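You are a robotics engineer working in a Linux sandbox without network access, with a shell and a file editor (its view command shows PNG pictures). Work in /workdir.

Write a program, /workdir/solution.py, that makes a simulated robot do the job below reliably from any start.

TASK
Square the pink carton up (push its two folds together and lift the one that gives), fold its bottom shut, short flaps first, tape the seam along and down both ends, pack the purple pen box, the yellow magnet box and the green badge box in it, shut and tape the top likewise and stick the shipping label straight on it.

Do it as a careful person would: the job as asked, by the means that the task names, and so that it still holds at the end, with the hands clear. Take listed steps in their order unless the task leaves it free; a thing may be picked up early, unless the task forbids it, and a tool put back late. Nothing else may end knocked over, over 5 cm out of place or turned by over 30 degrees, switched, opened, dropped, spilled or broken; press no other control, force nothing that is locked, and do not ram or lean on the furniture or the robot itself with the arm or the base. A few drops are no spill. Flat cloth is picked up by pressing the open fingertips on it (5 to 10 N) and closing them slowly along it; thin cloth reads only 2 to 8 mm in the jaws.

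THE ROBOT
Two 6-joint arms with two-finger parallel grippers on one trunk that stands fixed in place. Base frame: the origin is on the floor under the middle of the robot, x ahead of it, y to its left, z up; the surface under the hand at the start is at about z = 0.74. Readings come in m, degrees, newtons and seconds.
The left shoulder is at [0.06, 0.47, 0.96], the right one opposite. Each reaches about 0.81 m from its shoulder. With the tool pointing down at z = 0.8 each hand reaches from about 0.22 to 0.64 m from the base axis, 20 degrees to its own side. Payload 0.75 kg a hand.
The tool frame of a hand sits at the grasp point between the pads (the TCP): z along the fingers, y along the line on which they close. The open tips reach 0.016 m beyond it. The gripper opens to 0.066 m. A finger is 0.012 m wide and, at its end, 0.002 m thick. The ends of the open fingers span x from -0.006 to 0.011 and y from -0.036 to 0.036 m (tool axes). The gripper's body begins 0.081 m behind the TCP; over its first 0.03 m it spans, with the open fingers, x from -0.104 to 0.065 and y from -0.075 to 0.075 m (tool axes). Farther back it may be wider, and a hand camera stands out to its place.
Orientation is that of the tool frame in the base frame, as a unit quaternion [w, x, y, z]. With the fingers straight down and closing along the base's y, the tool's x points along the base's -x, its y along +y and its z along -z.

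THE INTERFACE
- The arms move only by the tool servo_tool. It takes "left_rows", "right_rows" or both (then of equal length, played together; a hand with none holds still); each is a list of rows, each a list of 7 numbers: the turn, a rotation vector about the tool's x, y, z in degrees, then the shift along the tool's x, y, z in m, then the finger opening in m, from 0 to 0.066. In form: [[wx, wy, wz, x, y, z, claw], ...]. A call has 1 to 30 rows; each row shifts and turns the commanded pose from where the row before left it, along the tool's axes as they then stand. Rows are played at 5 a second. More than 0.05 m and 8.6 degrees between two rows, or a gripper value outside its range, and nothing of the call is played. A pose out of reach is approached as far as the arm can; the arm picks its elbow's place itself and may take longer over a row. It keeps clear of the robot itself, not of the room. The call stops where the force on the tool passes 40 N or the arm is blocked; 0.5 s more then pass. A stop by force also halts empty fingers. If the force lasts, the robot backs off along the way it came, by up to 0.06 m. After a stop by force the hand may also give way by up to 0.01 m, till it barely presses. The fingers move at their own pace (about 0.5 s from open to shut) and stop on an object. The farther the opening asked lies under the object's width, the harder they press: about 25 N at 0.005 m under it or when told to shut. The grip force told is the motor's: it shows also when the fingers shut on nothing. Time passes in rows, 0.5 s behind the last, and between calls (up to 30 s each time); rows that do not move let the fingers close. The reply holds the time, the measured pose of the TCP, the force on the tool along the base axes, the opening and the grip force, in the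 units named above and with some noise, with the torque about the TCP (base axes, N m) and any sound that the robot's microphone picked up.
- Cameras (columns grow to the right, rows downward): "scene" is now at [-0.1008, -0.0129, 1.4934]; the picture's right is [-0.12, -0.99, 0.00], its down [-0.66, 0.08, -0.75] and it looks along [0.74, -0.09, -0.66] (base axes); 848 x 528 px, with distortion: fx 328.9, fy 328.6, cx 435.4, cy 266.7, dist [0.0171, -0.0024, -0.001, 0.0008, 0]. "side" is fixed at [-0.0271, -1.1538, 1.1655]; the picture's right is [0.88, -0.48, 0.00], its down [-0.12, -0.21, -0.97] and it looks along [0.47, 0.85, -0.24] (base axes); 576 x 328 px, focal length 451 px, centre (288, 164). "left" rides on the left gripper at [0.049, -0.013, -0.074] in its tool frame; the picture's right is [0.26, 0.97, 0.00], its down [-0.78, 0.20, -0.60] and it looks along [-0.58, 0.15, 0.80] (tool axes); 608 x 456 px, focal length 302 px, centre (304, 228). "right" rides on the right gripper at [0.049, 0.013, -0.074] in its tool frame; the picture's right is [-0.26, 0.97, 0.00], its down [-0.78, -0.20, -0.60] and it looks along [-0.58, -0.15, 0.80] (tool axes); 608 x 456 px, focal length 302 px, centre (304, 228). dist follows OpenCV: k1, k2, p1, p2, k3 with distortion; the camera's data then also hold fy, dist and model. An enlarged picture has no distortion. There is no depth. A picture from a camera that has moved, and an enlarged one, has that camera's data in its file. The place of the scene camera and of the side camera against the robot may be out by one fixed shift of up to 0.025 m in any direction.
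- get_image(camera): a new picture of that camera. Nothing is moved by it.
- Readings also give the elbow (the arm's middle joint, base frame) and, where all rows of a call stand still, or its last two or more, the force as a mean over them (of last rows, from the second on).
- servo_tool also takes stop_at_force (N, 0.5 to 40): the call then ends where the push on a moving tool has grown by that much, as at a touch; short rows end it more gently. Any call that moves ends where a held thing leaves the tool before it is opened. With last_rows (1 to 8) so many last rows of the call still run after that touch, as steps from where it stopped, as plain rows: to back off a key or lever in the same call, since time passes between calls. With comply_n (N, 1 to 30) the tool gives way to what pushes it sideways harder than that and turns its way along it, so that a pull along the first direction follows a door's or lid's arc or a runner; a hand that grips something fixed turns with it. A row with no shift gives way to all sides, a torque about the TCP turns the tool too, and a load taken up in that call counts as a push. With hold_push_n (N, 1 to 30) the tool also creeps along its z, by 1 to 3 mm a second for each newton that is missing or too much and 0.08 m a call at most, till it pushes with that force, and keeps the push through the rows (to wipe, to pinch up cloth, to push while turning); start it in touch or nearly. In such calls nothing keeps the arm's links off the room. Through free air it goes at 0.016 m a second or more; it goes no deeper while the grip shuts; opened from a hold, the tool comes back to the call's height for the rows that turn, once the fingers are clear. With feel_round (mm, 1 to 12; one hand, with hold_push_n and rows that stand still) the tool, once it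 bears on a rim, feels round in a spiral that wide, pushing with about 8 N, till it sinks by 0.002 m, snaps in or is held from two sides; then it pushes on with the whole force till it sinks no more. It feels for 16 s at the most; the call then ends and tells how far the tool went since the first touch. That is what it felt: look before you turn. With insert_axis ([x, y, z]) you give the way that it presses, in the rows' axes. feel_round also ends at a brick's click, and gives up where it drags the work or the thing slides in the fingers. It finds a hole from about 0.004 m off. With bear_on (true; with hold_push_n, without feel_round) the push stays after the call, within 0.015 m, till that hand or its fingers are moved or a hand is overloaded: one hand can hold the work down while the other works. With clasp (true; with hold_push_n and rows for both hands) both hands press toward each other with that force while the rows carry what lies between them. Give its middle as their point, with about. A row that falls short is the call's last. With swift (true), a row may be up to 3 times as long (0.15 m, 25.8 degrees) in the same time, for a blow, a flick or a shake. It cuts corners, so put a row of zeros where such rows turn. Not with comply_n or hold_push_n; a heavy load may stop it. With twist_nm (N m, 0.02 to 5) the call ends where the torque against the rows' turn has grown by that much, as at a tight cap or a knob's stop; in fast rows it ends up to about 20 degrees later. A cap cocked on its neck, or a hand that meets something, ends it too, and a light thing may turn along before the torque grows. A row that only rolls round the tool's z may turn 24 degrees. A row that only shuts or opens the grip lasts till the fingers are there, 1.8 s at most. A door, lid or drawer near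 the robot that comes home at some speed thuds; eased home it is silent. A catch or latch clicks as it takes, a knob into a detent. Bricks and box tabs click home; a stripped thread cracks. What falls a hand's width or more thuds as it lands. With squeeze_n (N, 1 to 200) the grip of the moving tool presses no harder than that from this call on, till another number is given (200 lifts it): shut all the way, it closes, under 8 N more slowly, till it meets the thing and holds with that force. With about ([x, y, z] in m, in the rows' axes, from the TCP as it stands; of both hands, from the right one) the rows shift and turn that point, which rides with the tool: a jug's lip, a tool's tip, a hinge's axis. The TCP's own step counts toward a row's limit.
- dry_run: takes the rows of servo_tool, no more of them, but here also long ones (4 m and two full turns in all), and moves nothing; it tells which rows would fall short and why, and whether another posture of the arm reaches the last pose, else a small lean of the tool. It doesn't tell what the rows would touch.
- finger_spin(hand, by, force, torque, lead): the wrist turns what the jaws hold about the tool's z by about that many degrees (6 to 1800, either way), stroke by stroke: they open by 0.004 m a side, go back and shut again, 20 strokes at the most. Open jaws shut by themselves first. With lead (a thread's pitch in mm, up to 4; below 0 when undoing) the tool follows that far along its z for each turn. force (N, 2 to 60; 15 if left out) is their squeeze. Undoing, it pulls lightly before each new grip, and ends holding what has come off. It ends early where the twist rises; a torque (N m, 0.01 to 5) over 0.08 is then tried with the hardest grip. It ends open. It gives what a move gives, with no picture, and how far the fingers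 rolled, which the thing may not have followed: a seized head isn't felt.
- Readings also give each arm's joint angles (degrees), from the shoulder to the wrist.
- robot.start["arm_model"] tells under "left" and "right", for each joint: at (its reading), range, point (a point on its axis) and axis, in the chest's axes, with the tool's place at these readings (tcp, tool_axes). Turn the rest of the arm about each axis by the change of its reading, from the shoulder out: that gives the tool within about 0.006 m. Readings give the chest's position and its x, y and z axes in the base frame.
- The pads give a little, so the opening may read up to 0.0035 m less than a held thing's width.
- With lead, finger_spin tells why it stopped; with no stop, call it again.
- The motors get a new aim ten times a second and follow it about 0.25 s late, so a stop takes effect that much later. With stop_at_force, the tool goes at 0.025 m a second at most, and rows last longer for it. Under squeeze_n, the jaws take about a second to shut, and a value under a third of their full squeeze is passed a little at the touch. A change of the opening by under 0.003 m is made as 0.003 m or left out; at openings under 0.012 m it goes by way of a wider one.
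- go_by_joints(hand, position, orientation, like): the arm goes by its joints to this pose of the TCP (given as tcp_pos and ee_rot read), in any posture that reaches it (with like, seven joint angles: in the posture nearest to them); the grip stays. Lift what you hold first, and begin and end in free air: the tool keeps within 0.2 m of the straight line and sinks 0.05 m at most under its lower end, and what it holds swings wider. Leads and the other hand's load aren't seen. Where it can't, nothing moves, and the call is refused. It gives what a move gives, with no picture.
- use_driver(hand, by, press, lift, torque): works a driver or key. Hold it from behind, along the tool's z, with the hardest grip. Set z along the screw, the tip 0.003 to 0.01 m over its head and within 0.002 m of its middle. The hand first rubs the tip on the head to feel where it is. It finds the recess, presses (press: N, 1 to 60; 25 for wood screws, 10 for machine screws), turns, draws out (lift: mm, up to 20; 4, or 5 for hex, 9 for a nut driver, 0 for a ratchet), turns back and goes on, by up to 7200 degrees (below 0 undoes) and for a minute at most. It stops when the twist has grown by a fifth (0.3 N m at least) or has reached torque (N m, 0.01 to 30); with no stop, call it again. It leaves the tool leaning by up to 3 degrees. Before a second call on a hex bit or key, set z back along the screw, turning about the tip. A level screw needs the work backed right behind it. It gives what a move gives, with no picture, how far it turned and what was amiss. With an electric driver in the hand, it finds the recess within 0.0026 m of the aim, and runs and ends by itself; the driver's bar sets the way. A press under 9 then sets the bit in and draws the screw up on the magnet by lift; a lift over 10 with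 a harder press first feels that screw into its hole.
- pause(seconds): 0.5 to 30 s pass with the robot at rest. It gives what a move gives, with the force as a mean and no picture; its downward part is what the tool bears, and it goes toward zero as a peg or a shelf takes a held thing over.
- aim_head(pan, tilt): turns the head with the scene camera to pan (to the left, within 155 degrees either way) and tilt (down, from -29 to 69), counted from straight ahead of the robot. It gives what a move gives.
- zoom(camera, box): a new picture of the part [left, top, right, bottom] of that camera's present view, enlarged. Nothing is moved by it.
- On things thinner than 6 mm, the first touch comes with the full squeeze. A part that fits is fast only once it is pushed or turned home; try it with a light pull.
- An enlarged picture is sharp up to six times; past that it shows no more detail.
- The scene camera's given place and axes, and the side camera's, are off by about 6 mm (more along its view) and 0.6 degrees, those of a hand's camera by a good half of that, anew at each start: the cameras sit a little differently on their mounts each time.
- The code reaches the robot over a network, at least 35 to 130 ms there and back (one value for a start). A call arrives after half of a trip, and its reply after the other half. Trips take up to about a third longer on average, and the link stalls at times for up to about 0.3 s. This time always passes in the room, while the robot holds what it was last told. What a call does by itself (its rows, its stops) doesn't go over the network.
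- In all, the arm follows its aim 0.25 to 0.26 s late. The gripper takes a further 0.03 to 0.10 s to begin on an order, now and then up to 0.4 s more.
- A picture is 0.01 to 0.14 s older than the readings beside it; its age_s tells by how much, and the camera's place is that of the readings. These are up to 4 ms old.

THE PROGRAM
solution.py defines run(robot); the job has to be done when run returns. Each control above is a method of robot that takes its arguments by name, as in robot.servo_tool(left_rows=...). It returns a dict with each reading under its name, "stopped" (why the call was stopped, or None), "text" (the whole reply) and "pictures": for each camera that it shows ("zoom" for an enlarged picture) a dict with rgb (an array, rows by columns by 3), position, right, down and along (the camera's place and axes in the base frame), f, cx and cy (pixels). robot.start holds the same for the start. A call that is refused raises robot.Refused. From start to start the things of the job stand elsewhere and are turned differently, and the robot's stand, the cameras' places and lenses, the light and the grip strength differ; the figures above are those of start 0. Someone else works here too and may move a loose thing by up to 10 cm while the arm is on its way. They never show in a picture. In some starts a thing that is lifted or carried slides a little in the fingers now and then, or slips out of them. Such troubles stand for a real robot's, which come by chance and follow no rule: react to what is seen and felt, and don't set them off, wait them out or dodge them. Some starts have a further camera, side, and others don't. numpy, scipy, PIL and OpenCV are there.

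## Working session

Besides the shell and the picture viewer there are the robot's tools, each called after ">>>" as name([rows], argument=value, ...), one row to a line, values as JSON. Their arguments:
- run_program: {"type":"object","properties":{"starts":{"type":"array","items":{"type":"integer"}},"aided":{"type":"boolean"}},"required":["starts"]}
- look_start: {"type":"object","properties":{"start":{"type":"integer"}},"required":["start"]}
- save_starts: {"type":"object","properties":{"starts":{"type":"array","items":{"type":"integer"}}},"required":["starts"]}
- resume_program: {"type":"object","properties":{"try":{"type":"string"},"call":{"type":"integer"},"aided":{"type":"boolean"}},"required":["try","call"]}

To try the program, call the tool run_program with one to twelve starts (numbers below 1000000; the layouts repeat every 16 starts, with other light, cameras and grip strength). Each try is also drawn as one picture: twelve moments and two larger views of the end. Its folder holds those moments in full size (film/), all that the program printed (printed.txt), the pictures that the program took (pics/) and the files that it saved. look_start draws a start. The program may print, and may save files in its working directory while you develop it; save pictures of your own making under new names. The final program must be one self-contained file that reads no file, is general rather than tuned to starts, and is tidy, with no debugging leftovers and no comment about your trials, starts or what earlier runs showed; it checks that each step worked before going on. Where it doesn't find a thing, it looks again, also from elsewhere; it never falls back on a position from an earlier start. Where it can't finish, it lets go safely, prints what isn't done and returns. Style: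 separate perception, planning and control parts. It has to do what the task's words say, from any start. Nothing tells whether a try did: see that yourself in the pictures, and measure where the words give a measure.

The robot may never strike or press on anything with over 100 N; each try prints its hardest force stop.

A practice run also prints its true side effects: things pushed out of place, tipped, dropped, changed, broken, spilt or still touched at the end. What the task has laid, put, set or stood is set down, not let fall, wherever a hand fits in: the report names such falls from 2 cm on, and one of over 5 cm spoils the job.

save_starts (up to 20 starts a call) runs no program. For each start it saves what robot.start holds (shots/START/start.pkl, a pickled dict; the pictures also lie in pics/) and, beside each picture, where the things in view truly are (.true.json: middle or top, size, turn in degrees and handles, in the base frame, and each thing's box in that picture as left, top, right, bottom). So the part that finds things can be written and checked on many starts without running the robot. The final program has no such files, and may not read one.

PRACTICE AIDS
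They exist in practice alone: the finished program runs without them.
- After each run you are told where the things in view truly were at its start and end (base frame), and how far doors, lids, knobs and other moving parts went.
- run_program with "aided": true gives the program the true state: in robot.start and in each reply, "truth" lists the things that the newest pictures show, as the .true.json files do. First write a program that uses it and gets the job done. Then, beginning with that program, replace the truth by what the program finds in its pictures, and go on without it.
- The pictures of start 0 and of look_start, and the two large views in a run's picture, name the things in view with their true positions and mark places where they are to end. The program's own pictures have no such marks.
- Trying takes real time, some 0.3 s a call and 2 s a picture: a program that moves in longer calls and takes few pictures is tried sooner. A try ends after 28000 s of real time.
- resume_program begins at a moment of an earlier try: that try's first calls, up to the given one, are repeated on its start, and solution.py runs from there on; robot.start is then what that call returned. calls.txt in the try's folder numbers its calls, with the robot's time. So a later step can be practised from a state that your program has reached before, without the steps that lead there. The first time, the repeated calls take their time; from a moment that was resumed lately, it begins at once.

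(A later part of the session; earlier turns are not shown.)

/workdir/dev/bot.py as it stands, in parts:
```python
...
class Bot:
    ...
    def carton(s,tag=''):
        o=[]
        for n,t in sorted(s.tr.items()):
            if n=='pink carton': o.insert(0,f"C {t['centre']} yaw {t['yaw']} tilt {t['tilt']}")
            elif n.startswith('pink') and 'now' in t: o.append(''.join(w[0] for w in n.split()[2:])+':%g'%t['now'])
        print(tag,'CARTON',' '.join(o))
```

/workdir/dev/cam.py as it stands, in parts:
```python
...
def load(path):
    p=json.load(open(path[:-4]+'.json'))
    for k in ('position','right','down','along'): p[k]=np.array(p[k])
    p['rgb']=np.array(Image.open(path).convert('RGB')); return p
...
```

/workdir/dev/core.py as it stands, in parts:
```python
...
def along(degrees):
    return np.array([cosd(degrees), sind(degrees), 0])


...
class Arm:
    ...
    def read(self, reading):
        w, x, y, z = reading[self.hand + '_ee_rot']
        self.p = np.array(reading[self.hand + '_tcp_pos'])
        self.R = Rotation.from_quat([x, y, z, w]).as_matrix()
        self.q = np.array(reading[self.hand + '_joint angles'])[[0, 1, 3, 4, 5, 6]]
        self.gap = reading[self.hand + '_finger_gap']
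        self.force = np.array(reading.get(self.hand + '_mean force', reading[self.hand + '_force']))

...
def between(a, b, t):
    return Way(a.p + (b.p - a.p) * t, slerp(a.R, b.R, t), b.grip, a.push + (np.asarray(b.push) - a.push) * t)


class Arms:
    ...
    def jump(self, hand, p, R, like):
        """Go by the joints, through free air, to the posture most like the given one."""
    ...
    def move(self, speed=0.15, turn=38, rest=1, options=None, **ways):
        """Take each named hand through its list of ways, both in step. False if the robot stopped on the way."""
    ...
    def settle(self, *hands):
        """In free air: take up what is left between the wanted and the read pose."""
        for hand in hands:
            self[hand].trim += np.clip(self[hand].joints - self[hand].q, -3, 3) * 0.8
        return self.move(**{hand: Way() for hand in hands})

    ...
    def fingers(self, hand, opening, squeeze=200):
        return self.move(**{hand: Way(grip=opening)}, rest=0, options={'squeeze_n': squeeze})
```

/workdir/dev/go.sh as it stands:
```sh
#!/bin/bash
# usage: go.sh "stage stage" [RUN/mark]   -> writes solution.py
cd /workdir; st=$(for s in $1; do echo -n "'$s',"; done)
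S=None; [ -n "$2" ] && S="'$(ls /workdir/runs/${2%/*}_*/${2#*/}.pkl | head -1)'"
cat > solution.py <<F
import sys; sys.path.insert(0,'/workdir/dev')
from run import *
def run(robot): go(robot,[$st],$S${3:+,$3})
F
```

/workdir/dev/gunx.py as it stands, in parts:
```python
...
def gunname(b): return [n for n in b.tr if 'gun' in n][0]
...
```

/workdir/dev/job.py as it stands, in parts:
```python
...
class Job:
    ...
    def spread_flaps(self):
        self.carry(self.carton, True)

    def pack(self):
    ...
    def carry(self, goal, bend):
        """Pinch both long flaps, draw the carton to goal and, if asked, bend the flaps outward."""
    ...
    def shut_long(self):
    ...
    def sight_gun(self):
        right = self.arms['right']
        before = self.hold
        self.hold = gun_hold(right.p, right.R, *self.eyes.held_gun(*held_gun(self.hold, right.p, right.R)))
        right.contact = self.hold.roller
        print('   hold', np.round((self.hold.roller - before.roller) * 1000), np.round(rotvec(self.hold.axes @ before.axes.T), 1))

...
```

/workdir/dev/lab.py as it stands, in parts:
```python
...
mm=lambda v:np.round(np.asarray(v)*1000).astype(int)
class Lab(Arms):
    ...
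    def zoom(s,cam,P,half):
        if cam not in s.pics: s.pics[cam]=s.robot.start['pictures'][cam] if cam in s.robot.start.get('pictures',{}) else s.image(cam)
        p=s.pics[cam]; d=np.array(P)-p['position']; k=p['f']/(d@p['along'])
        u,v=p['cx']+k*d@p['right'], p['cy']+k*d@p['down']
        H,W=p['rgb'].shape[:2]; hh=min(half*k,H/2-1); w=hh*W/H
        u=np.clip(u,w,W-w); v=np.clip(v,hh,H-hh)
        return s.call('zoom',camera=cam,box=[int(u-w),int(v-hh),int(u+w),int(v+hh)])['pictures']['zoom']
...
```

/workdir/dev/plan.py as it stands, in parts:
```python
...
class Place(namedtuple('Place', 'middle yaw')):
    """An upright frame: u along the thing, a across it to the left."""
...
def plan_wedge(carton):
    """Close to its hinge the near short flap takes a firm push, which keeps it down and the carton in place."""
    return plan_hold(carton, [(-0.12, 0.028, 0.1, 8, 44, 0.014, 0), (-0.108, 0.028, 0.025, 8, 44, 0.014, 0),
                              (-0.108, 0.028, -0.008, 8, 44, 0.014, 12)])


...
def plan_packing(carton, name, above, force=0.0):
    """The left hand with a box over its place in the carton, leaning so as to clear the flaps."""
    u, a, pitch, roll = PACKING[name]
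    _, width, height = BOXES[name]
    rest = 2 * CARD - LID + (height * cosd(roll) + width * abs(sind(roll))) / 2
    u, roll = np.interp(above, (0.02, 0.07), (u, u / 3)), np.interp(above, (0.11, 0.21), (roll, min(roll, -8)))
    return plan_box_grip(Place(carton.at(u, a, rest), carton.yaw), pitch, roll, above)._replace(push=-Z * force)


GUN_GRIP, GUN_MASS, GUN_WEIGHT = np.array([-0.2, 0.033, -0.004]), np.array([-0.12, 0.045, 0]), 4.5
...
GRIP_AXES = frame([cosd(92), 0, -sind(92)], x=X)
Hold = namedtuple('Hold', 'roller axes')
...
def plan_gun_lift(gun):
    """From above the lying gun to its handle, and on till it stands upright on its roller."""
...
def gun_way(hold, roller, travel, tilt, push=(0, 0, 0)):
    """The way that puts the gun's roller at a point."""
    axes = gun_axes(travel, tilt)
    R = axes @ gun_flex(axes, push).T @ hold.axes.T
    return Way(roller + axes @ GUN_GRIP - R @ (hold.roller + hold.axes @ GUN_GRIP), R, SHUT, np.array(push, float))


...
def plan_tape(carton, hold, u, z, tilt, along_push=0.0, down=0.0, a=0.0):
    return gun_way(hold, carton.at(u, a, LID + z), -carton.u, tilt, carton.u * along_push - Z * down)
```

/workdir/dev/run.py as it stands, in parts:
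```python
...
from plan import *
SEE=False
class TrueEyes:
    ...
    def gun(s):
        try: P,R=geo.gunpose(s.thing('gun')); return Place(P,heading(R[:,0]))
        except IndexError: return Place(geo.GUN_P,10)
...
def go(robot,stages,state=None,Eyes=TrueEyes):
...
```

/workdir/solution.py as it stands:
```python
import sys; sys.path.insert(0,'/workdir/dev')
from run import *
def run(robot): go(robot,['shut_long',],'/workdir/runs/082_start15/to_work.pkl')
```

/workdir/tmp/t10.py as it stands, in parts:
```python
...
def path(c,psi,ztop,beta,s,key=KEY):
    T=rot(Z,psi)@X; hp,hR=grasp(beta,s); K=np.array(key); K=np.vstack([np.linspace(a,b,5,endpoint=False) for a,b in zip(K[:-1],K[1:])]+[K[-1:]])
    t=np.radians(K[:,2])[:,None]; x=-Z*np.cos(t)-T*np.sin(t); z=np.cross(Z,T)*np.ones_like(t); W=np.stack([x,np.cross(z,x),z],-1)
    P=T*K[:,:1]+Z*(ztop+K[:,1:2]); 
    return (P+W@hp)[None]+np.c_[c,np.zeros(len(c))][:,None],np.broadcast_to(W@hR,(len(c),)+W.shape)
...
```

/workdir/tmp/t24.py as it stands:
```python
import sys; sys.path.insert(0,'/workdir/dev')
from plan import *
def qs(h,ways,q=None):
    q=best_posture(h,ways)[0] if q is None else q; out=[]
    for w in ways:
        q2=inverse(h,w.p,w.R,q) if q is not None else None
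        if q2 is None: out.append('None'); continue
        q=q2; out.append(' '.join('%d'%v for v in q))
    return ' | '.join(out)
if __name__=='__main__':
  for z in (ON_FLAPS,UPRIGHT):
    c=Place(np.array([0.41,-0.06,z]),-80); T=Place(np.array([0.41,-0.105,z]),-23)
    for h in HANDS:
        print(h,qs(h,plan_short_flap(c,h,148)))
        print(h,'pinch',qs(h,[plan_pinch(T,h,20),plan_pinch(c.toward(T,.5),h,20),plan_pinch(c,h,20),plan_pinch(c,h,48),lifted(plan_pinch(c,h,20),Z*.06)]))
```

```bash
cd /workdir; cat dev/lab.py dev/cart.py dev/gunx.py dev/cam.py; cat tmp/t29.py
```

```text
from core import *
import pickle, json
import cart, gunx, geo
np.set_printoptions(precision=3,suppress=True,linewidth=200)
mm=lambda v:np.round(np.asarray(v)*1000).astype(int)
class Lab(Arms):
    def __init__(s,robot,state=None):
        super().__init__(robot); s.n=0; s.mem={}; s.pics={}; s.tr={t['name']:t for t in robot.start.get('truth',[])}; s.seen=dict(s.tr); s.t=0
        if state:
            d=pickle.load(open(state,'rb')); s.n,s.mem=d['n'],d['mem']
            if 'arm' in d: s.arm=d['arm']
            else:
                for h in HANDS:
                    s[h].aim=d['cmd'][h]; s[h].grip=d['grip'][h]; s[h].way=Way(*d['cmd'][h],d['grip'][h],np.zeros(3))
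    def mark(s,name):
        pickle.dump(dict(arm=s.arm,n=s.n,mem=s.mem),open(name+'.pkl','wb')); print('MARK',name,'call',s.n,'t',s.t)
    def call(s,name,**kw):
        k=len(s.sounds); r=super().call(name,**kw); s.n+=1; s.t=r.get('t',s.t)
        if 'truth' in r: s.tr={t['name']:t for t in r['truth']}; s.seen.update(s.tr)
        if r.get('stopped'): print('   STOP',r['stopped'][:150])
        odd=[l[:160] for l in r['text'].split('\n') if name in('servo_tool','go_by_joints') and not l.startswith(('left_','right_','chest','head','t:','left joints','right joints','stops so far','stopped'))]
        if odd: print('   NOTE',odd)
        return r
    def pos(s,h): return s[h].p
    def ori(s,h): return s[h].R
    def show(s,tag='',hands=HANDS):
        for h in hands:
            a=s[h]; print(f'{tag:9s}{h[0].upper()}',mm(a.p),'err',mm(a.p-a.way.p),'dq',np.round(a.q-a.joints,1),'F',np.round(a.force).astype(int),'gap %.0f'%(a.gap*1000),'q',np.round(a.q).astype(int))
    def image(s,cam):
        p=s.call('get_image',camera=cam)['pictures'][cam]; s.pics[cam]=p; return p
    def zoom(s,cam,P,half):
        if cam not in s.pics: s.pics[cam]=s.robot.start['pictures'][cam] if cam in s.robot.start.get('pictures',{}) else s.image(cam)
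        p=s.pics[cam]; d=np.array(P)-p['position']; k=p['f']/(d@p['along'])
        u,v=p['cx']+k*d@p['right'], p['cy']+k*d@p['down']
        H,W=p['rgb'].shape[:2]; hh=min(half*k,H/2-1); w=hh*W/H
        u=np.clip(u,w,W-w); v=np.clip(v,hh,H-hh)
        return s.call('zoom',camera=cam,box=[int(u-w),int(v-hh),int(u+w),int(v+hh)])['pictures']['zoom']
    def look(s,*a,**k): return cart.look(s,*a,**k)
from bot import *
from geo import *
def model(th):
    t=np.radians(th); d=np.array([np.cos(t),np.sin(t),0]); n=np.array([-np.sin(t),np.cos(t),0])
    W={'front':-0.085*d-0.002*Y,'back':0.085*d+0.002*Y,'left':-0.12*X+0.002*n,'right':0.12*X-0.002*n}
    m={}
    for k,p in W.items():
        m['pink carton' if k=='front' else f'pink carton {k} wall']=('centre',p)
        e=0.0515 if k in('front','back') else 0.0465
        m[f'pink carton {k} top flap']=('pivot',p-Z*e); m[f'pink carton {k} bottom flap']=('pivot',p+Z*e)
    return m
def pose(tr):
    """centre, axes (u, front->back, toward the BOTTOM flaps), theta"""
    th=[t['now'] if 'back' not in n else 180-t['now'] for n,t in tr.items() if n.startswith('pink') and n.endswith('wall')]
    th=th[0] if th else 90
    m=model(th); A=np.array([v[1] for n,v in m.items() if n in tr]); B=np.array([tr[n][v[0]] for n,v in m.items() if n in tr])
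    R=Rot.align_vectors(B-B.mean(0),A-A.mean(0))[0].as_matrix(); c=B.mean(0)-R@A.mean(0)
    return c,R,th
def look(b,tag='',c=(0.44,-0.1,0.87),half=0.24,cam='scene'):
    b.zoom(cam,np.array(c),half)
    try:
        c,R,th=pose(b.tr)
        print(tag,'C',c,'hd %.0f'%np.degrees(np.arctan2(R[1,0],R[0,0])),'e',R[:,2],'th %.1f'%th,' '.join(''.join(w[0] for w in n.split()[2:4])+':%.0f'%t['now'] for n,t in sorted(b.tr.items()) if n.endswith('flap') and abs(t['now'])>2))
        return c,R,th
    except Exception as e: print(tag,'no pose',e)
from bot import *
from geo import *
def gunname(b): return [n for n in b.tr if 'gun' in n][0]
def inhand(b):
    t=b.tr[gunname(b)]; R=b.ori('right'); p=b.pos('right')
    c=R.T@(t['centre']-p); h=R.T@(t['handles'][0]-p)
    d=c-h; x=unit(d+Y*0.0175); y=unit(-Y+x*x[1]); G=np.column_stack([x,y,np.cross(x,y)])
    return h+G@[0.235,-0.033,0],G
def truegun(b,T):
    """roller, tilt; assumes the gun's plane is upright"""
    t=b.tr[gunname(b)]; c=np.array(t['centre']); h=np.array(t['handles'][0]); d=c-h
    tilt=np.degrees(np.arctan2(-d@T,-d[2])-np.arctan2(0.0175,0.0935))
    x=unit(d)*1.0; z=unit(np.cross(np.cross(d,np.cross(Z,T)),d)); x=rot(z,-np.degrees(np.arctan2(0.0175,0.0935)))@x; y=np.cross(z,x)
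    return h+x*0.235-y*0.033,tilt,np.degrees(np.arcsin(z[2]))
def handfor(gp,gR,P,T,tilt):
    """hand pose with roller at P, travel T, handle leaning forward by tilt"""
    x=-Z*np.cos(np.radians(tilt))-T*np.sin(np.radians(tilt)); z=np.cross(Z,T); W=np.column_stack([x,np.cross(z,x),z])
    R=W@gR.T; return P-R@gp,R
def roller(b,gp): return b.pos('right')+b.ori('right')@gp
def grasp(beta,xg=-0.2,depth=0.004):
    b=np.radians(beta); z=np.array([np.cos(b),0,-np.sin(b)]); x=np.array([np.sin(b),0,np.cos(b)])
    return np.array([xg,0.033,0])+z*depth,frame(z,x=x)
import json, numpy as np, cv2
from PIL import Image
def load(path):
    p=json.load(open(path[:-4]+'.json'))
    for k in ('position','right','down','along'): p[k]=np.array(p[k])
    p['rgb']=np.array(Image.open(path).convert('RGB')); return p
def ray(p,u,v):
    x,y=(u-p['cx'])/p['f'],(v-p['cy'])/p.get('fy',p['f'])
    if 'dist' in p:
        x,y=cv2.undistortPoints(np.array([[[x,y]]],float),np.eye(3),np.array(p['dist'],float))[0,0]
    return p['right']*x+p['down']*y+p['along']
def onz(p,u,v,z):
    d=ray(p,u,v); return p['position']+d*(z-p['position'][2])/d[2]
def proj(p,P):
    d=np.atleast_2d(P)-p['position']; c=np.stack([d@p['right'],d@p['down'],d@p['along']],1)
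    K=np.array([[p['f'],0,p['cx']],[0,p.get('fy',p['f']),p['cy']],[0,0,1]])
    return cv2.projectPoints(c,np.zeros(3),np.zeros(3),K,np.array(p.get('dist',[0]*5),float))[0][:,0]
def ortho(p,z,x0,x1,y0,y1,res=0.0005):
    xs=np.arange(x1,x0,-res); ys=np.arange(y1,y0,-res)
    XX,YY=np.meshgrid(xs,ys,indexing='ij'); P=np.stack([XX,YY,np.full_like(XX,z)],-1).reshape(-1,3)
    uv=proj(p,P).reshape(len(xs),len(ys),2).astype(np.float32)
    im=cv2.remap(p['rgb'],uv[...,0],uv[...,1],cv2.INTER_LINEAR)
    return im
def grid(im,x0,x1,y0,y1,res,step=0.02):
    im=im.copy()
    for x in np.arange(np.ceil(x0/step)*step,x1,step):
        r=int((x1-x)/res); o=im.copy(); cv2.line(o,(0,r),(im.shape[1],r),(0,0,255),1); im=cv2.addWeighted(im,.7,o,.3,0); cv2.putText(im,'%.2f'%x,(0,r),0,0.35,(255,0,0))
    for y in np.arange(np.ceil(y0/step)*step,y1,step):
        c=int((y1-y)/res); o=im.copy(); cv2.line(o,(c,0),(c,im.shape[0]),(0,0,255),1); im=cv2.addWeighted(im,.7,o,.3,0); cv2.putText(im,'%.2f'%y,(c-15,10),0,0.35,(255,0,0))
    return im
import sys; sys.path.insert(0,'/workdir/dev'); sys.path.insert(0,'/workdir/tmp')
from plan import *
from t24 import qs
for x in (.385,.41):
  c=Place(np.array([x,0,UPRIGHT]),-20)
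  for n in BOXES:
    w=[plan_packing(c,n,z) for z in (.21,.11,0)]; print(n,round(best_posture('left',w)[1]),qs('left',w))
  for h in HANDS: print(h,round(best_posture(h,sum(plan_carry(c,c,h,0,True),[]))[1]), round(best_posture(h,sum(plan_carry(c,Place(np.array([x+.025,-.055,UPRIGHT]),-72),h,15,True),[]))[1]))
```

View /workdir/start0/pics/000_scene.png

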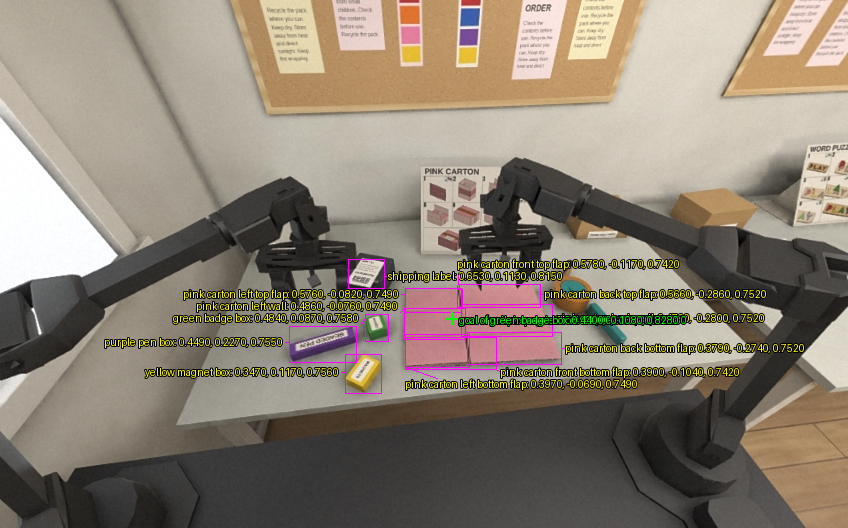

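```bash
cd /workdir; python3 - <<'E'
import re
s=open('dev/plan.py').read()
s=s.replace("""    u, roll = np.interp(above, (0.02, 0.07), (u, u / 3)), np.interp(above, (0.11, 0.21), (roll, min(roll, -8)))
""","""    u, pitch = np.interp(above, (0.02, 0.07), (u, u / 3)), np.interp(above, (0.02, 0.11), (pitch, max(pitch, 3)))
    roll = np.interp(above, (0.11, 0.21), (roll, min(roll, -8)))
""")
open('dev/plan.py','w').write(s)
E
sed -i 's/for z in (.21,.11,0)/for z in (.21,.11,.07,.02,0)/' tmp/t29.py; python3 tmp/t29.py; ls runs/083_start15 runs/080_start15
```

```text
purple 25 53 35 52 15 75 32 | 53 38 66 17 59 27 | 53 41 69 18 53 25 | 54 42 77 21 44 22 | 54 44 78 22 42 21
yellow 13 51 32 54 5 85 31 | 59 49 44 -15 94 39 | 58 55 40 -12 95 38 | 59 54 52 -8 89 41 | 59 56 52 -8 87 42
green 13 52 30 58 0 76 33 | 60 47 49 -20 85 40 | 60 49 53 -21 79 42 | 59 55 51 -21 75 43 | 59 57 51 -21 73 44
left 16 22
right 34 36
purple 19 51 40 43 16 79 31 | 51 42 60 17 62 26 | 51 44 63 18 57 24 | 52 45 72 21 47 21 | 52 47 72 22 45 20
yellow 3 49 37 46 5 89 29 | 57 54 34 -15 98 35 | 56 61 28 -12 100 35 | 57 58 44 -8 92 39 | 57 60 45 -8 90 39
green 9 50 35 51 0 79 30 | 57 51 41 -20 87 37 | 57 53 46 -20 82 39 | 57 59 43 -21 78 39 | 57 61 43 -21 76 40
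left 17 19
right 34 36
runs/080_start15:
calls.txt
film
film.png
pics
printed.txt
solution.py
spread_flaps.pkl
turn_over.pkl
v218_carton.pkl
v227_clasp.pkl
v230_low.pkl
v232_down.pkl
v236_carton.pkl

runs/083_start15:
calls.txt
film
film.png
pics
printed.txt
shut_long.pkl
solution.py
v338_carton.pkl
v344_wedge.pkl
v346_carton.pkl
v350_carton.pkl
v356_straddle.pkl
```

```bash
cd /workdir; python3 - <<'E'
s=open('dev/job.py').read()
s=s.replace("""        self.carry(self.carton, True)
""","""        self.carry(Place(self.carton.middle + Y * 0.015, self.carton.yaw), True)
""")
open('dev/job.py','w').write(s)
s=open('dev/plan.py').read()
s=s.replace("(-0.108, 0.028, 0.025, 8, 44, 0.014, 0),\n                              (-0.108, 0.028, -0.008, 8, 44, 0.014, 12)","(-0.104, 0.028, 0.025, 8, 44, 0.014, 0),\n                              (-0.104, 0.028, -0.008, 8, 44, 0.014, 12)")
open('dev/plan.py','w').write(s)
E
sed -i 's/^SEE=False/SEE=True/' dev/run.py; dev/go.sh "take_gun tape_far_end tape_top tape_near_end return_gun" 083/shut_long; cat solution.py
```

```text
import sys; sys.path.insert(0,'/workdir/dev')
from run import *
def run(robot): go(robot,['take_gun','tape_far_end','tape_top','tape_near_end','return_gun',],'/workdir/runs/083_start15/shut_long.pkl')
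```

>>> resume_program(try="083_start15", call=356, aided=true)

```text
start 15: the program ran to its end; ended at 695 s after 9 calls; force stops 0; side effects: order carton back top is still touched; order carton front top is still touched; picture: runs/084_start15/film.png
truly, at the start (base frame, m): pink carton middle [0.47, -0.105, 0.742], turned -90.0 degrees; purple pen box middle [0.453, 0.189, 0.755], turned 16.0 degrees; pink carton inside top [0.425, -0.105, 0.828], turned -90.0 degrees; yellow magnet box middle [0.379, 0.06, 0.756], turned 91.0 degrees; green badge box middle [0.477, 0.059, 0.758], turned 7.0 degrees; shipping label middle [0.6, 0.12, 0.815], turned -90.0 degrees; pink carton back bottom flap middle [0.376, -0.275, 0.752], turned to 0.0 degrees (shut 90.0, open 0.0); pink carton front bottom flap middle [0.376, -0.105, 0.742], turned to 0.0 degrees (shut 90.0, open 0.0); pink carton left bottom flap middle [0.38, -0.07, 0.749], turned to 0.0 degrees (shut 90.0, open 0.0); pink carton back wall middle [0.47, -0.275, 0.752], turned to 178.0 degrees (shut 90.0, open 0.0); pink carton right bottom flap middle [0.38, -0.31, 0.745], turned to -0.0 degrees (shut 90.0, open 0.0); pink carton left wall middle [0.47, -0.07, 0.749], turned to 2.0 degrees (shut 90.0, open 0.0); pink carton right wall middle [0.47, -0.31, 0.745], turned to 2.0 degrees (shut 90.0, open 0.0); pink carton back top flap middle [0.564, -0.275, 0.752], turned to 0.0 degrees (shut 90.0, open 0.0); pink carton front top flap middle [0.564, -0.105, 0.742], turned to 0.0 degrees (shut 90.0, open 0.0); pink carton left top flap middle [0.56, -0.07, 0.749], turned to 0.0 degrees (shut 90.0, open 0.0)
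truly, at the end (base frame, m): pink carton middle [0.37, -0.182, 0.792], turned 158.0 degrees; green badge box middle [0.385, 0.447, 0.758], turned -26.0 degrees; shipping label middle [0.6, 0.12, 0.815], turned -90.0 degrees; pink carton right top flap middle [0.329, -0.073, 0.839], turned to 89.5 degrees (shut 90.0, open 0.0); pink carton right wall middle [0.289, -0.057, 0.792], turned to 90.6 degrees (shut 90.0, open 0.0); pink carton front top flap middle [0.385, -0.142, 0.85], turned to 80.6 degrees (shut 90.0, open 0.0); pink carton back top flap middle [0.42, -0.061, 0.845], turned to 87.0 degrees (shut 90.0, open 0.0); pink carton back wall middle [0.435, -0.021, 0.792], turned to 89.4 degrees (shut 90.0, open 0.0); pink carton left top flap middle [0.476, -0.13, 0.836], turned to 94.6 degrees (shut 90.0, open 0.0); label feeder middle [0.626, 0.12, 0.777], turned -90.0 degrees; teal tape gun middle [0.568, -0.49, 0.767], turned 159.0 degrees
truly, parts that move: pink carton back bottom flap turns from 90 (shut) to 0 (open) degrees: 0 at the start, 0 to 90.1 on the way, 90 at the end; pink carton front bottom flap turns from 90 (shut) to 0 (open) degrees: 0 at the start, 0 to 90.1 on the way, 90 at the end; pink carton left bottom flap turns from 90 (shut) to 0 (open) degrees: 0 at the start, 0 to 89.8 on the way, 89.7 at the end; pink carton back wall turns from 90 (shut) to 0 (open) degrees: 178 at the start, 89.4 to 178 on the way, 89.4 at the end; pink carton right bottom flap turns from 90 (shut) to 0 (open) degrees: -0 at the start, -0 to 89.8 on the way, 89.7 at the end; pink carton left wall turns from 90 (shut) to 0 (open) degrees: 2 at the start, 2 to 90.6 on the way, 90.6 at the end; pink carton right wall turns from 90 (shut) to 0 (open) degrees: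 2 at the start, 2 to 90.6 on the way, 90.6 at the end; pink carton back top flap turns from 90 (shut) to 0 (open) degrees: 0 at the start, -13.1 to 90.3 on the way, 87 at the end
grip     R [ 446 -537  765] err [-2 -1  0] dq [-0.1 -0.1  0.2  0.   0.2 -0.1] F [1 0 4] gap 22 q [ -13   31  106 -171  -48  -30]
   STOP stopped in row 13 (right hand): the held thing left the tool; the commanded pose is now the measured one
   NOTE ['heard: thud']
CRASH IndexError('list index out of range') [('held_gun', 26), ('inhand', 5), ('gunname', 3)]
```

```bash
cd /workdir; tail -12 runs/084_start15/calls.txt | cut -c1-220; grep -n "grip  \|hold" runs/0[6-9]*/printed.txt | head; ls runs/084_start15 runs/084_start15/film
```

```text
354 669.9 s servo_tool
355 673.9 s go_by_joints
356 674.0 s zoom
357 678.7 s go_by_joints
358 680.4 s servo_tool
359 681.4 s servo_tool
360 683.0 s servo_tool
361 684.5 s servo_tool
362 689.7 s servo_tool
363 693.5 s servo_tool
364 694.5 s servo_tool
365 694.6 s zoom
runs/066_start15/printed.txt:10:grip     R [ 439 -544  764] err [-1 -1 -1] dq [-0.1  0.3 -0.1  0.1 -0.1 -0.3] F [1 0 3] gap 22 q [ -14   31  108 -171  -47  -31]
runs/066_start15/printed.txt:11:   hold [-4.  5. 11.] [-0.  -6.6  1.7]
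runs/068_start15/printed.txt:11:grip     R [ 438 -543  763] err [-1  0 -2] dq [-0.1  0.5 -0.1  0.3 -0.2 -0.5] F [1 0 2] gap 22 q [ -14   31  108 -171  -47  -31]
runs/068_start15/printed.txt:12:   hold [-3.  5. 13.] [-0.1 -7.3  2.1]
runs/070_start15/printed.txt:2:   hold [ 4. 10.  8.] [-0.2 -2.6  1.3]
runs/070_start15/printed.txt:7:   hold [  7. -17.   6.] [ 0.3 -0.5 -2.3]
runs/071_start15/printed.txt:2:   hold [ 4. 10.  8.] [-0.2 -2.6  1.3]
runs/072_start15/printed.txt:2:   hold [ 4. 10.  8.] [-0.2 -2.6  1.3]
runs/075_start15/printed.txt:2:   hold [ 4. 10.  8.] [-0.2 -2.6  1.3]
runs/079_start15/printed.txt:2:   hold [ 4. 11.  7.] [-0.2 -2.4  1.7]
runs/084_start15:
calls.txt
film
film.png
pics
printed.txt
solution.py
v365_gun.pkl

runs/084_start15/film:
00_625s.png
01_625s.png
02_659s.png
03_659s.png
04_659s.png
05_659s.png
06_694s.png
07_694s.png
08_694s.png
09_694s.png
10_695s.png
11_695s.png
```

View /workdir/runs/084_start15/film.png

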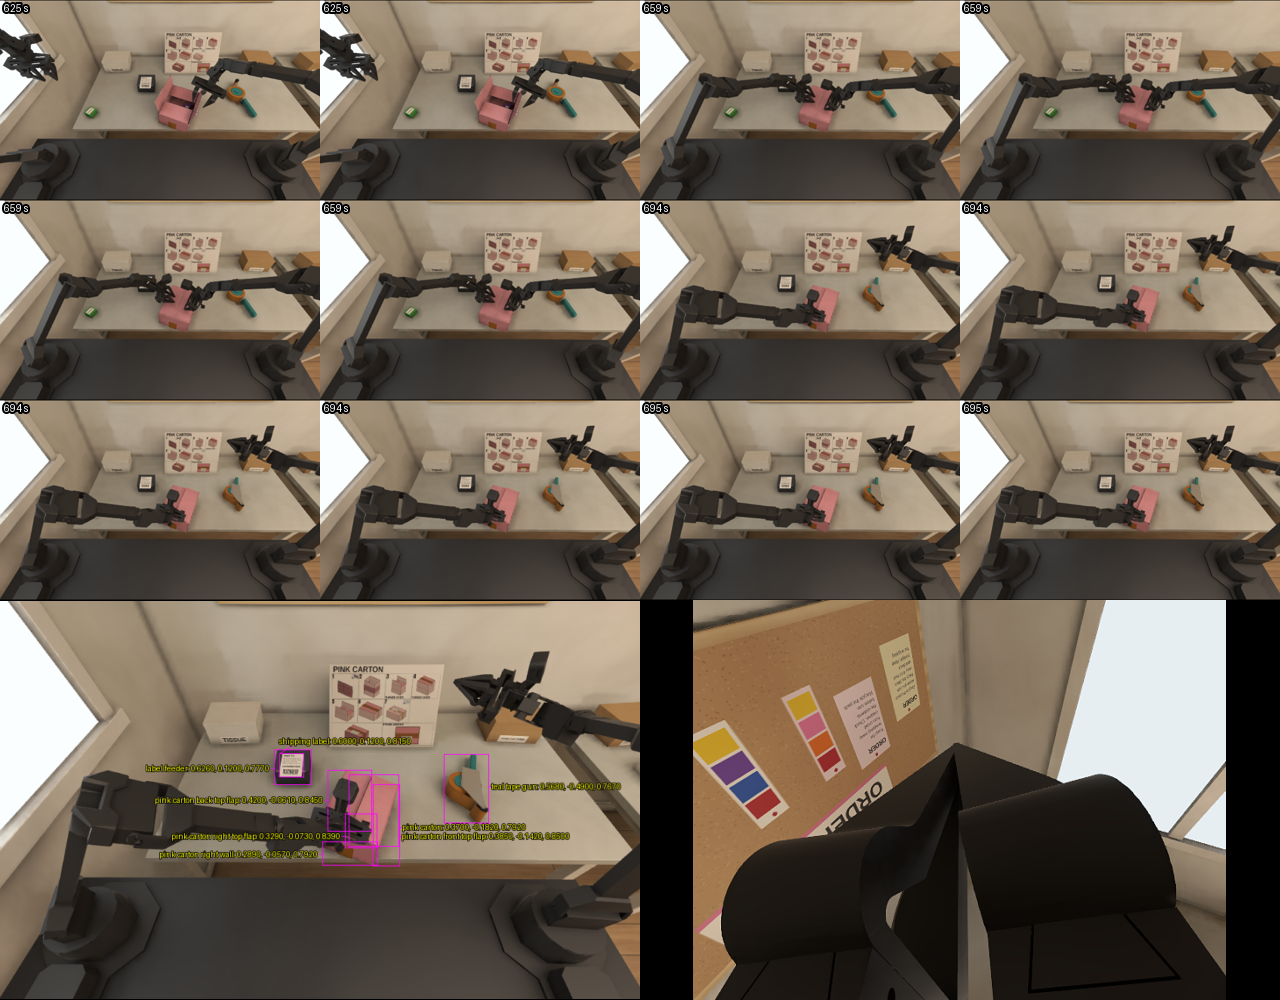

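```bash
cd /workdir; cat > solution.py <<'E'
import sys; sys.path.insert(0,'/workdir/dev')
from run import *
def lift(self):
    arms, right = self.arms, self.arms['right']
    def see(tag):
        arms.zoom('scene',np.array([.5,-.45,.85]),.2)
        try:
            t=arms.tr[gunx.gunname(arms)]; R=right.R
            print(tag,'t',arms.t,'c',mm(R.T@(t['centre']-right.p)),'h',mm(R.T@(t['handles'][0]-right.p)),'gap %.1f'%(right.gap*1000),'F',right.force,'z',mm(t['centre']))
        except Exception as e: print(tag,'?',e)
    self.gun = self.eyes.gun(); print(self.gun)
    down, up = plan_gun_lift(self.gun)
    arms.jump('right', down[0].p, down[0].R, [-11, 10, 105, -170, -60, -10])
    arms.move(right=down[:2])
    arms.settle('right')
    arms.move(right=down[2], speed=0.05)
    arms.fingers('right', SHUT); see('grip')
    self.hold = Hold(GRIP_AXES.T @ -GUN_GRIP, GRIP_AXES.T)
    for w in up[:-1]:
        arms.move(right=w, speed=0.1, turn=25, rest=0); see('up')
    right.contact, right.load = self.hold.roller, [(self.hold.roller + self.hold.axes @ GUN_MASS, -Z * GUN_WEIGHT)]
    arms.move(right=up[-1]); see('off')
    a=right.way; b=gun_way(self.hold, np.array([0.56, -0.4, 0.95]), along(145), 25)
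    for t in (.25,.5,.75,1):
        arms.move(right=between(a,b,t)); see('go%.2f'%t)
    arms.move(right=plan_tape(self.carton, self.hold, 0.17, 0.04, 0, a=-0.1)); see('near')
    arms.move(right=plan_tape(self.carton, self.hold, 0.16, 0.025, -15)); see('there')
    arms.settle('right')
    self.sight_gun()
def run(robot): go(robot,[lift],'/workdir/runs/083_start15/shut_long.pkl')
E
```

```text
(no output)
```

>>> resume_program(try="083_start15", call=356, aided=true)

```text
start 15: the program ran to its end; ended at 704 s after 30 calls; force stops 0; side effects: order carton back top is still touched; order carton front top is still touched; order gun is still touched; picture: runs/085_start15/film.png
truly, at the start (base frame, m): pink carton middle [0.47, -0.105, 0.742], turned -90.0 degrees; purple pen box middle [0.453, 0.189, 0.755], turned 16.0 degrees; pink carton inside top [0.425, -0.105, 0.828], turned -90.0 degrees; yellow magnet box middle [0.379, 0.06, 0.756], turned 91.0 degrees; green badge box middle [0.477, 0.059, 0.758], turned 7.0 degrees; shipping label middle [0.6, 0.12, 0.815], turned -90.0 degrees; pink carton back bottom flap middle [0.376, -0.275, 0.752], turned to 0.0 degrees (shut 90.0, open 0.0); pink carton front bottom flap middle [0.376, -0.105, 0.742], turned to 0.0 degrees (shut 90.0, open 0.0); pink carton left bottom flap middle [0.38, -0.07, 0.749], turned to 0.0 degrees (shut 90.0, open 0.0); pink carton back wall middle [0.47, -0.275, 0.752], turned to 178.0 degrees (shut 90.0, open 0.0); pink carton right bottom flap middle [0.38, -0.31, 0.745], turned to -0.0 degrees (shut 90.0, open 0.0); pink carton left wall middle [0.47, -0.07, 0.749], turned to 2.0 degrees (shut 90.0, open 0.0); pink carton right wall middle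 [0.47, -0.31, 0.745], turned to 2.0 degrees (shut 90.0, open 0.0); pink carton back top flap middle [0.564, -0.275, 0.752], turned to 0.0 degrees (shut 90.0, open 0.0); pink carton front top flap middle [0.564, -0.105, 0.742], turned to 0.0 degrees (shut 90.0, open 0.0); pink carton left top flap middle [0.56, -0.07, 0.749], turned to 0.0 degrees (shut 90.0, open 0.0)
truly, at the end (base frame, m): pink carton middle [0.37, -0.182, 0.792], turned 158.0 degrees; green badge box middle [0.385, 0.447, 0.758], turned -26.0 degrees; shipping label middle [0.6, 0.12, 0.815], turned -90.0 degrees; pink carton right top flap middle [0.329, -0.073, 0.839], turned to 90.0 degrees (shut 90.0, open 0.0); pink carton right wall middle [0.289, -0.057, 0.792], turned to 90.6 degrees (shut 90.0, open 0.0); pink carton front top flap middle [0.385, -0.142, 0.847], turned to 84.5 degrees (shut 90.0, open 0.0); pink carton back top flap middle [0.419, -0.061, 0.843], turned to 90.3 degrees (shut 90.0, open 0.0); teal tape gun middle [0.625, -0.195, 0.994], turned 138.0 degrees; pink carton back wall middle [0.435, -0.021, 0.792], turned to 89.4 degrees (shut 90.0, open 0.0); pink carton left top flap middle [0.476, -0.13, 0.836], turned to 94.6 degrees (shut 90.0, open 0.0); pink carton left bottom flap middle [0.476, -0.13, 0.745], turned to 89.7 degrees (shut 90.0, open 0.0); pink carton left wall middle [0.516, -0.146, 0.792], turned to 90.6 degrees (shut 90.0, open 0.0); leaflet middle [0.879, -0.22, 0.873], turned -90.0 degrees; label feeder middle [0.626, 0.12, 0.777], turned -90.0 degrees
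truly, parts that move: pink carton back bottom flap turns from 90 (shut) to 0 (open) degrees: 0 at the start, 0 to 0 on the way, 0 at the end; pink carton front bottom flap turns from 90 (shut) to 0 (open) degrees: 0 at the start, 0 to 0 on the way, 0 at the end; pink carton left bottom flap turns from 90 (shut) to 0 (open) degrees: 0 at the start, 0 to 89.7 on the way, 89.7 at the end; pink carton back wall turns from 90 (shut) to 0 (open) degrees: 178 at the start, 89.4 to 178 on the way, 89.4 at the end; pink carton right bottom flap turns from 90 (shut) to 0 (open) degrees: -0 at the start, -0 to 89.7 on the way, 89.7 at the end; pink carton left wall turns from 90 (shut) to 0 (open) degrees: 2 at the start, 2 to 90.6 on the way, 90.6 at the end; pink carton right wall turns from 90 (shut) to 0 (open) degrees: 2 at the start, 2 to 90.6 on the way, 90.6 at the end; pink carton back top flap turns from 90 (shut) to 0 (open) degrees: 0 at the start, 0 to 90.3 on the way, 90.3 at the end
Place(middle=array([ 0.65 , -0.534,  0.769]), yaw=np.float64(9.999999999999998))
grip t 684.4 c [ 59 -18  -7] h [-35  -6  -3] gap 22.1 F [ 1.44 -0.2   2.99] z [ 502 -510  773]
up t 686.1 c [ 60 -19  -7] h [-34  -5  -4] gap 21.8 F [-4.   0.4 -3.3] z [ 516 -495  811]
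up t 688.0 c [ 62 -20 -10] h [-31  -5 -10] gap 21.6 F [ 0.3 -0.1 -3.3] z [ 542 -483  842]
up t 690.3 c [ 69 -25 -16] h [-25 -10 -16] gap 21.6 F [ 0.7  0.5 -3.4] z [ 561 -499  865]
up t 692.0 c [ 72 -31 -17] h [-23 -15 -16] gap 21.6 F [ 0.6 -1.1 -3. ] z [ 566 -514  874]
off t 693.6 c [ 76 -30 -19] h [-18 -16 -17] gap 21.6 F [ 2.9 -1.5 -6.9] z [ 577 -520  947]
go0.25 t 694.9 c [ 73 -30 -17] h [-21 -15 -18] gap 21.6 F [ 2.5 -2.  -6.3] z [ 572 -495  984]
go0.50 t 696.2 c [ 69 -28 -16] h [-24 -14 -18] gap 21.6 F [-0.5  0.6 -6.2] z [ 568 -465 1020]
go0.75 t 697.6 c [ 67 -26 -14] h [-27 -12 -17] gap 21.6 F [ 0.2 -0.1 -7.2] z [ 564 -435 1055]
go1.00 t 698.9 c [ 65 -23 -13] h [-29 -10 -18] gap 21.6 F [-0.5  0.5 -5.6] z [ 554 -405 1095]
near t 700.8 c [ 61 -17 -12] h [-32  -3 -18] gap 21.6 F [-3.2 -0.3 -3.2] z [ 571 -281 1030]
there t 702.5 c [ 62 -14 -13] h [-31   0 -19] gap 21.6 F [-5.  -1.3 -3.4] z [ 623 -195 1001]
   hold [ 1. 11.  7.] [-0.  -5.6  3.2]
MARK lift call 386 t 703.8
```

```bash
cd /workdir; dev/go.sh "take_gun tape_far_end tape_top tape_near_end return_gun" 083/shut_long
```

```text
(no output)
```

>>> resume_program(try="083_start15", call=356, aided=true)

```text
start 15: the program ran to its end; ended at 778 s after 59 calls; force stops 0; side effects: none; picture: runs/086_start15/film.png
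truly, at the start (base frame, m): pink carton middle [0.47, -0.105, 0.742], turned -90.0 degrees; purple pen box middle [0.453, 0.189, 0.755], turned 16.0 degrees; pink carton inside top [0.425, -0.105, 0.828], turned -90.0 degrees; yellow magnet box middle [0.379, 0.06, 0.756], turned 91.0 degrees; green badge box middle [0.477, 0.059, 0.758], turned 7.0 degrees; shipping label middle [0.6, 0.12, 0.815], turned -90.0 degrees; pink carton back bottom flap middle [0.376, -0.275, 0.752], turned to 0.0 degrees (shut 90.0, open 0.0); pink carton front bottom flap middle [0.376, -0.105, 0.742], turned to 0.0 degrees (shut 90.0, open 0.0); pink carton left bottom flap middle [0.38, -0.07, 0.749], turned to 0.0 degrees (shut 90.0, open 0.0); pink carton back wall middle [0.47, -0.275, 0.752], turned to 178.0 degrees (shut 90.0, open 0.0); pink carton right bottom flap middle [0.38, -0.31, 0.745], turned to -0.0 degrees (shut 90.0, open 0.0); pink carton left wall middle [0.47, -0.07, 0.749], turned to 2.0 degrees (shut 90.0, open 0.0); pink carton right wall middle [0.47, -0.31, 0.745], turned to 2.0 degrees (shut 90.0, open 0.0); pink carton back top flap middle [0.564, -0.275, 0.752], turned to 0.0 degrees (shut 90.0, open 0.0); pink carton front top flap middle [0.564, -0.105, 0.742], turned to 0.0 degrees (shut 90.0, open 0.0); pink carton left top flap middle [0.56, -0.07, 0.749], turned to 0.0 degrees (shut 90.0, open 0.0)
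truly, at the end (base frame, m): pink carton middle [0.37, -0.182, 0.792], turned 158.0 degrees; green badge box middle [0.385, 0.447, 0.758], turned -26.0 degrees; shipping label middle [0.6, 0.12, 0.815], turned -90.0 degrees; teal tape gun middle [0.508, -0.502, 0.769], turned 11.0 degrees; pink carton front top flap middle [0.385, -0.142, 0.843], turned to 90.2 degrees (shut 90.0, open 0.0); pink carton left top flap middle [0.476, -0.13, 0.836], turned to 94.6 degrees (shut 90.0, open 0.0)
truly, parts that move: pink carton back bottom flap turns from 90 (shut) to 0 (open) degrees: 0 at the start, 0 to 0 on the way, 0 at the end; pink carton front bottom flap turns from 90 (shut) to 0 (open) degrees: 0 at the start, 0 to 90 on the way, 90 at the end; pink carton left bottom flap turns from 90 (shut) to 0 (open) degrees: 0 at the start, 0 to 89.7 on the way, 89.7 at the end; pink carton back wall turns from 90 (shut) to 0 (open) degrees: 178 at the start, 89.4 to 178 on the way, 89.4 at the end; pink carton right bottom flap turns from 90 (shut) to 0 (open) degrees: -0 at the start, -0 to 89.7 on the way, 89.7 at the end; pink carton left wall turns from 90 (shut) to 0 (open) degrees: 2 at the start, 2 to 90.6 on the way, 90.6 at the end; pink carton right wall turns from 90 (shut) to 0 (open) degrees: 2 at the start, 2 to 90.6 on the way, 90.6 at the end; pink carton back top flap turns from 90 (shut) to 0 (open) degrees: 0 at the start, 0 to 90.3 on the way, 90.3 at the end
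3  11] model [92  4 16] err [-5  4  2] F [3 3 4] tilt 15 roll 1 mv [0 0] hd -0 gap 22
   bear ('right',) -2
   NOTE ['heard: rip, rip']
(0.04,0.012,25,0,6) true [59 -6 11] model [46  0 16] err [ 6 -1  3] F [2 2 4] tilt 25 roll 2 mv [0 0] hd -0 gap 22
MARK tape_far_end call 375 t 713.0
   bear ('right',) -3
   bear ('right',) 0
   NOTE ['heard: rip, rip, rip']
(-0.03,0.012,38,0,6) true [-11 -11  11] model [-28   0  19] err [3 0 2] F [2 2 3] tilt 37 roll 3 mv [0 0] hd -0 gap 22
   bear ('right',) -2
   bear ('right',) 0
   NOTE ['heard: rip, rip']
(-0.09,0.012,54,0,6) true [-59 -16  10] model [-86  -3  16] err [ 5 -3 -2] F [ 2 -2  2] tilt 54 roll 2 mv [0 0] hd -0 gap 22
   bear ('right',) 2
   bear ('right',) 1
MARK tape_top call 384 t 730.5
   NOTE ['heard: rip']
(-0.11,0.012,55,0,6) true [-77 -16  11] model [-106    0   14] err [ 5 -1 -1] F [ 2 -2  3] tilt 56 roll 3 mv [0 0] hd -0 gap 22
   NOTE ['heard: rip']
(-0.122,0.012,55,0,6) true [-89 -16  11] model [-118    0   14] err [ 5  0 -1] F [ 2 -3  2] tilt 56 roll 3 mv [0 0] hd -0 gap 22
(-0.134,0.012,55,0,6) true [-101  -15   11] model [-130    0   15] err [ 5  0 -1] F [ 1 -3  4] tilt 56 roll 3 mv [0 0] hd -0 gap 22
   NOTE ['heard: rip']
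(-0.146,0.012,55,0,6) true [-111  -15   11] model [-142    0   15] err [5 0 0] F [ 2 -2  3] tilt 56 roll 3 mv [0 0] hd -0 gap 22
(-0.158,0.012,55,0,6) true [-147  -18  -16] model [-162   -5    3] err [ -3  -5 -12] F [ 1 -2 -3] tilt 49 roll 3 mv [0 0] hd -0 gap 22
(-0.137,-0.032,56) true [-137  -13  -25] model [-175    3  -28] err [-7  3  0] F [-1 -2 -2] tilt 59 roll 2 mv [0 0] hd -0 gap 22
   NOTE ['heard: rip']
(-0.136,-0.032,56,3,1) true [-138  -15  -28] model [-174    4  -29] err [-8  4 -2] F [-4  0 -2] tilt 58 roll 2 mv [0 0] hd -0 gap 22
(-0.136,-0.052,57,3.8, true [-138  -21  -54] model [-169    2  -50] err [-3  1 -3] F [-5 -1 -3] tilt 57 roll 3 mv [0 0] hd -0 gap 23
(-0.136,-0.05,48,3) true [-140  -19  -57] model [-164    0  -48] err [ 3  0 -2] F [-4  1 -6] tilt 47 roll 4 mv [0 0] hd -0 gap 24
   NOTE ['heard: snap']
(-0.136,-0.05,43,3) true [-140  -23  -56] model [-163   -1  -47] err [ 3 -1 -1] F [-5  3 -7] tilt 43 roll 5 mv [0 0] hd 0 gap 24
(-0.18,0.05,35) true [-210  -19   28] model [-211   -2   50] err [ 0 -2 -4] F [ 0  0 -6] tilt 29 roll 6 mv [0 0] hd -0 gap 24
MARK tape_near_end call 409 t 755.7
laid     R [ 447 -533  764] err [-1  3 -1] dq [ 0.4  0.2 -0.1  0.2 -0.3 -0.5] F [-1  2  8] gap 22 q [ -13   32  106 -171  -48  -30]
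MARK return_gun call 415 t 777.8
```

```bash
cd /workdir
ls shots/15 shots/15/pics; python3 - <<'E'
import json,glob
for f in glob.glob('/workdir/shots/15/pics/*scene.true.json')+glob.glob('/workdir/shots/15/*scene.true.json'):
    d=json.load(open(f))
    for t in (d if isinstance(d,list) else d.get('things',d)):
        if 'label' in t['name'] or 'inside' in t['name'] or 'goal' in str(t): print(t)
E
ls runs/00[2-5]*/pics | head -60
```

```text
shots/15:
pics
start.pkl

shots/15/pics:
000_left.json
000_left.png
000_left.true.json
000_right.json
000_right.png
000_right.true.json
000_scene.json
000_scene.png
000_scene.true.json
000_side.json
000_side.png
000_side.true.json
{'name': 'pink carton inside', 'top': [0.425, -0.105, 0.828], 'size': [0.228, 0.158], 'yaw': -90.0}
{'name': 'shipping label', 'centre': [0.6, 0.12, 0.815], 'size': [0.076, 0.114, 0.0], 'yaw': -90.0, 'tilt': 0, 'foot_top_z': [0.814, 0.816], 'box': [336, 149, 368, 183]}
runs/002_start0/pics:
000_left.json
000_left.png
000_right.json
000_right.png
000_scene.json
000_scene.png
000_side.json
000_side.png
004_scene.json
004_scene.png
005_zoom.json
005_zoom.png
006_zoom.json
006_zoom.png
007_zoom.json
007_zoom.png
008_zoom.json
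008_zoom.png
009_zoom.json
009_zoom.png
010_zoom.json
010_zoom.png
012_right.json
012_right.png

runs/003_start0/pics:
000_left.json
000_left.png
000_right.json
000_right.png
000_scene.json
000_scene.png
000_side.json
000_side.png
003_scene.json
003_scene.png
004_zoom.json
004_zoom.png
005_zoom.json
005_zoom.png
006_zoom.json
006_zoom.png
027_right.json
027_right.png
028_zoom.json
028_zoom.png
031_right.json
031_right.png
032_zoom.json
032_zoom.png
034_right.json
034_right.png
035_zoom.json
035_zoom.png

runs/004_start0/pics:
000_left.json
000_left.png
000_right.json
```

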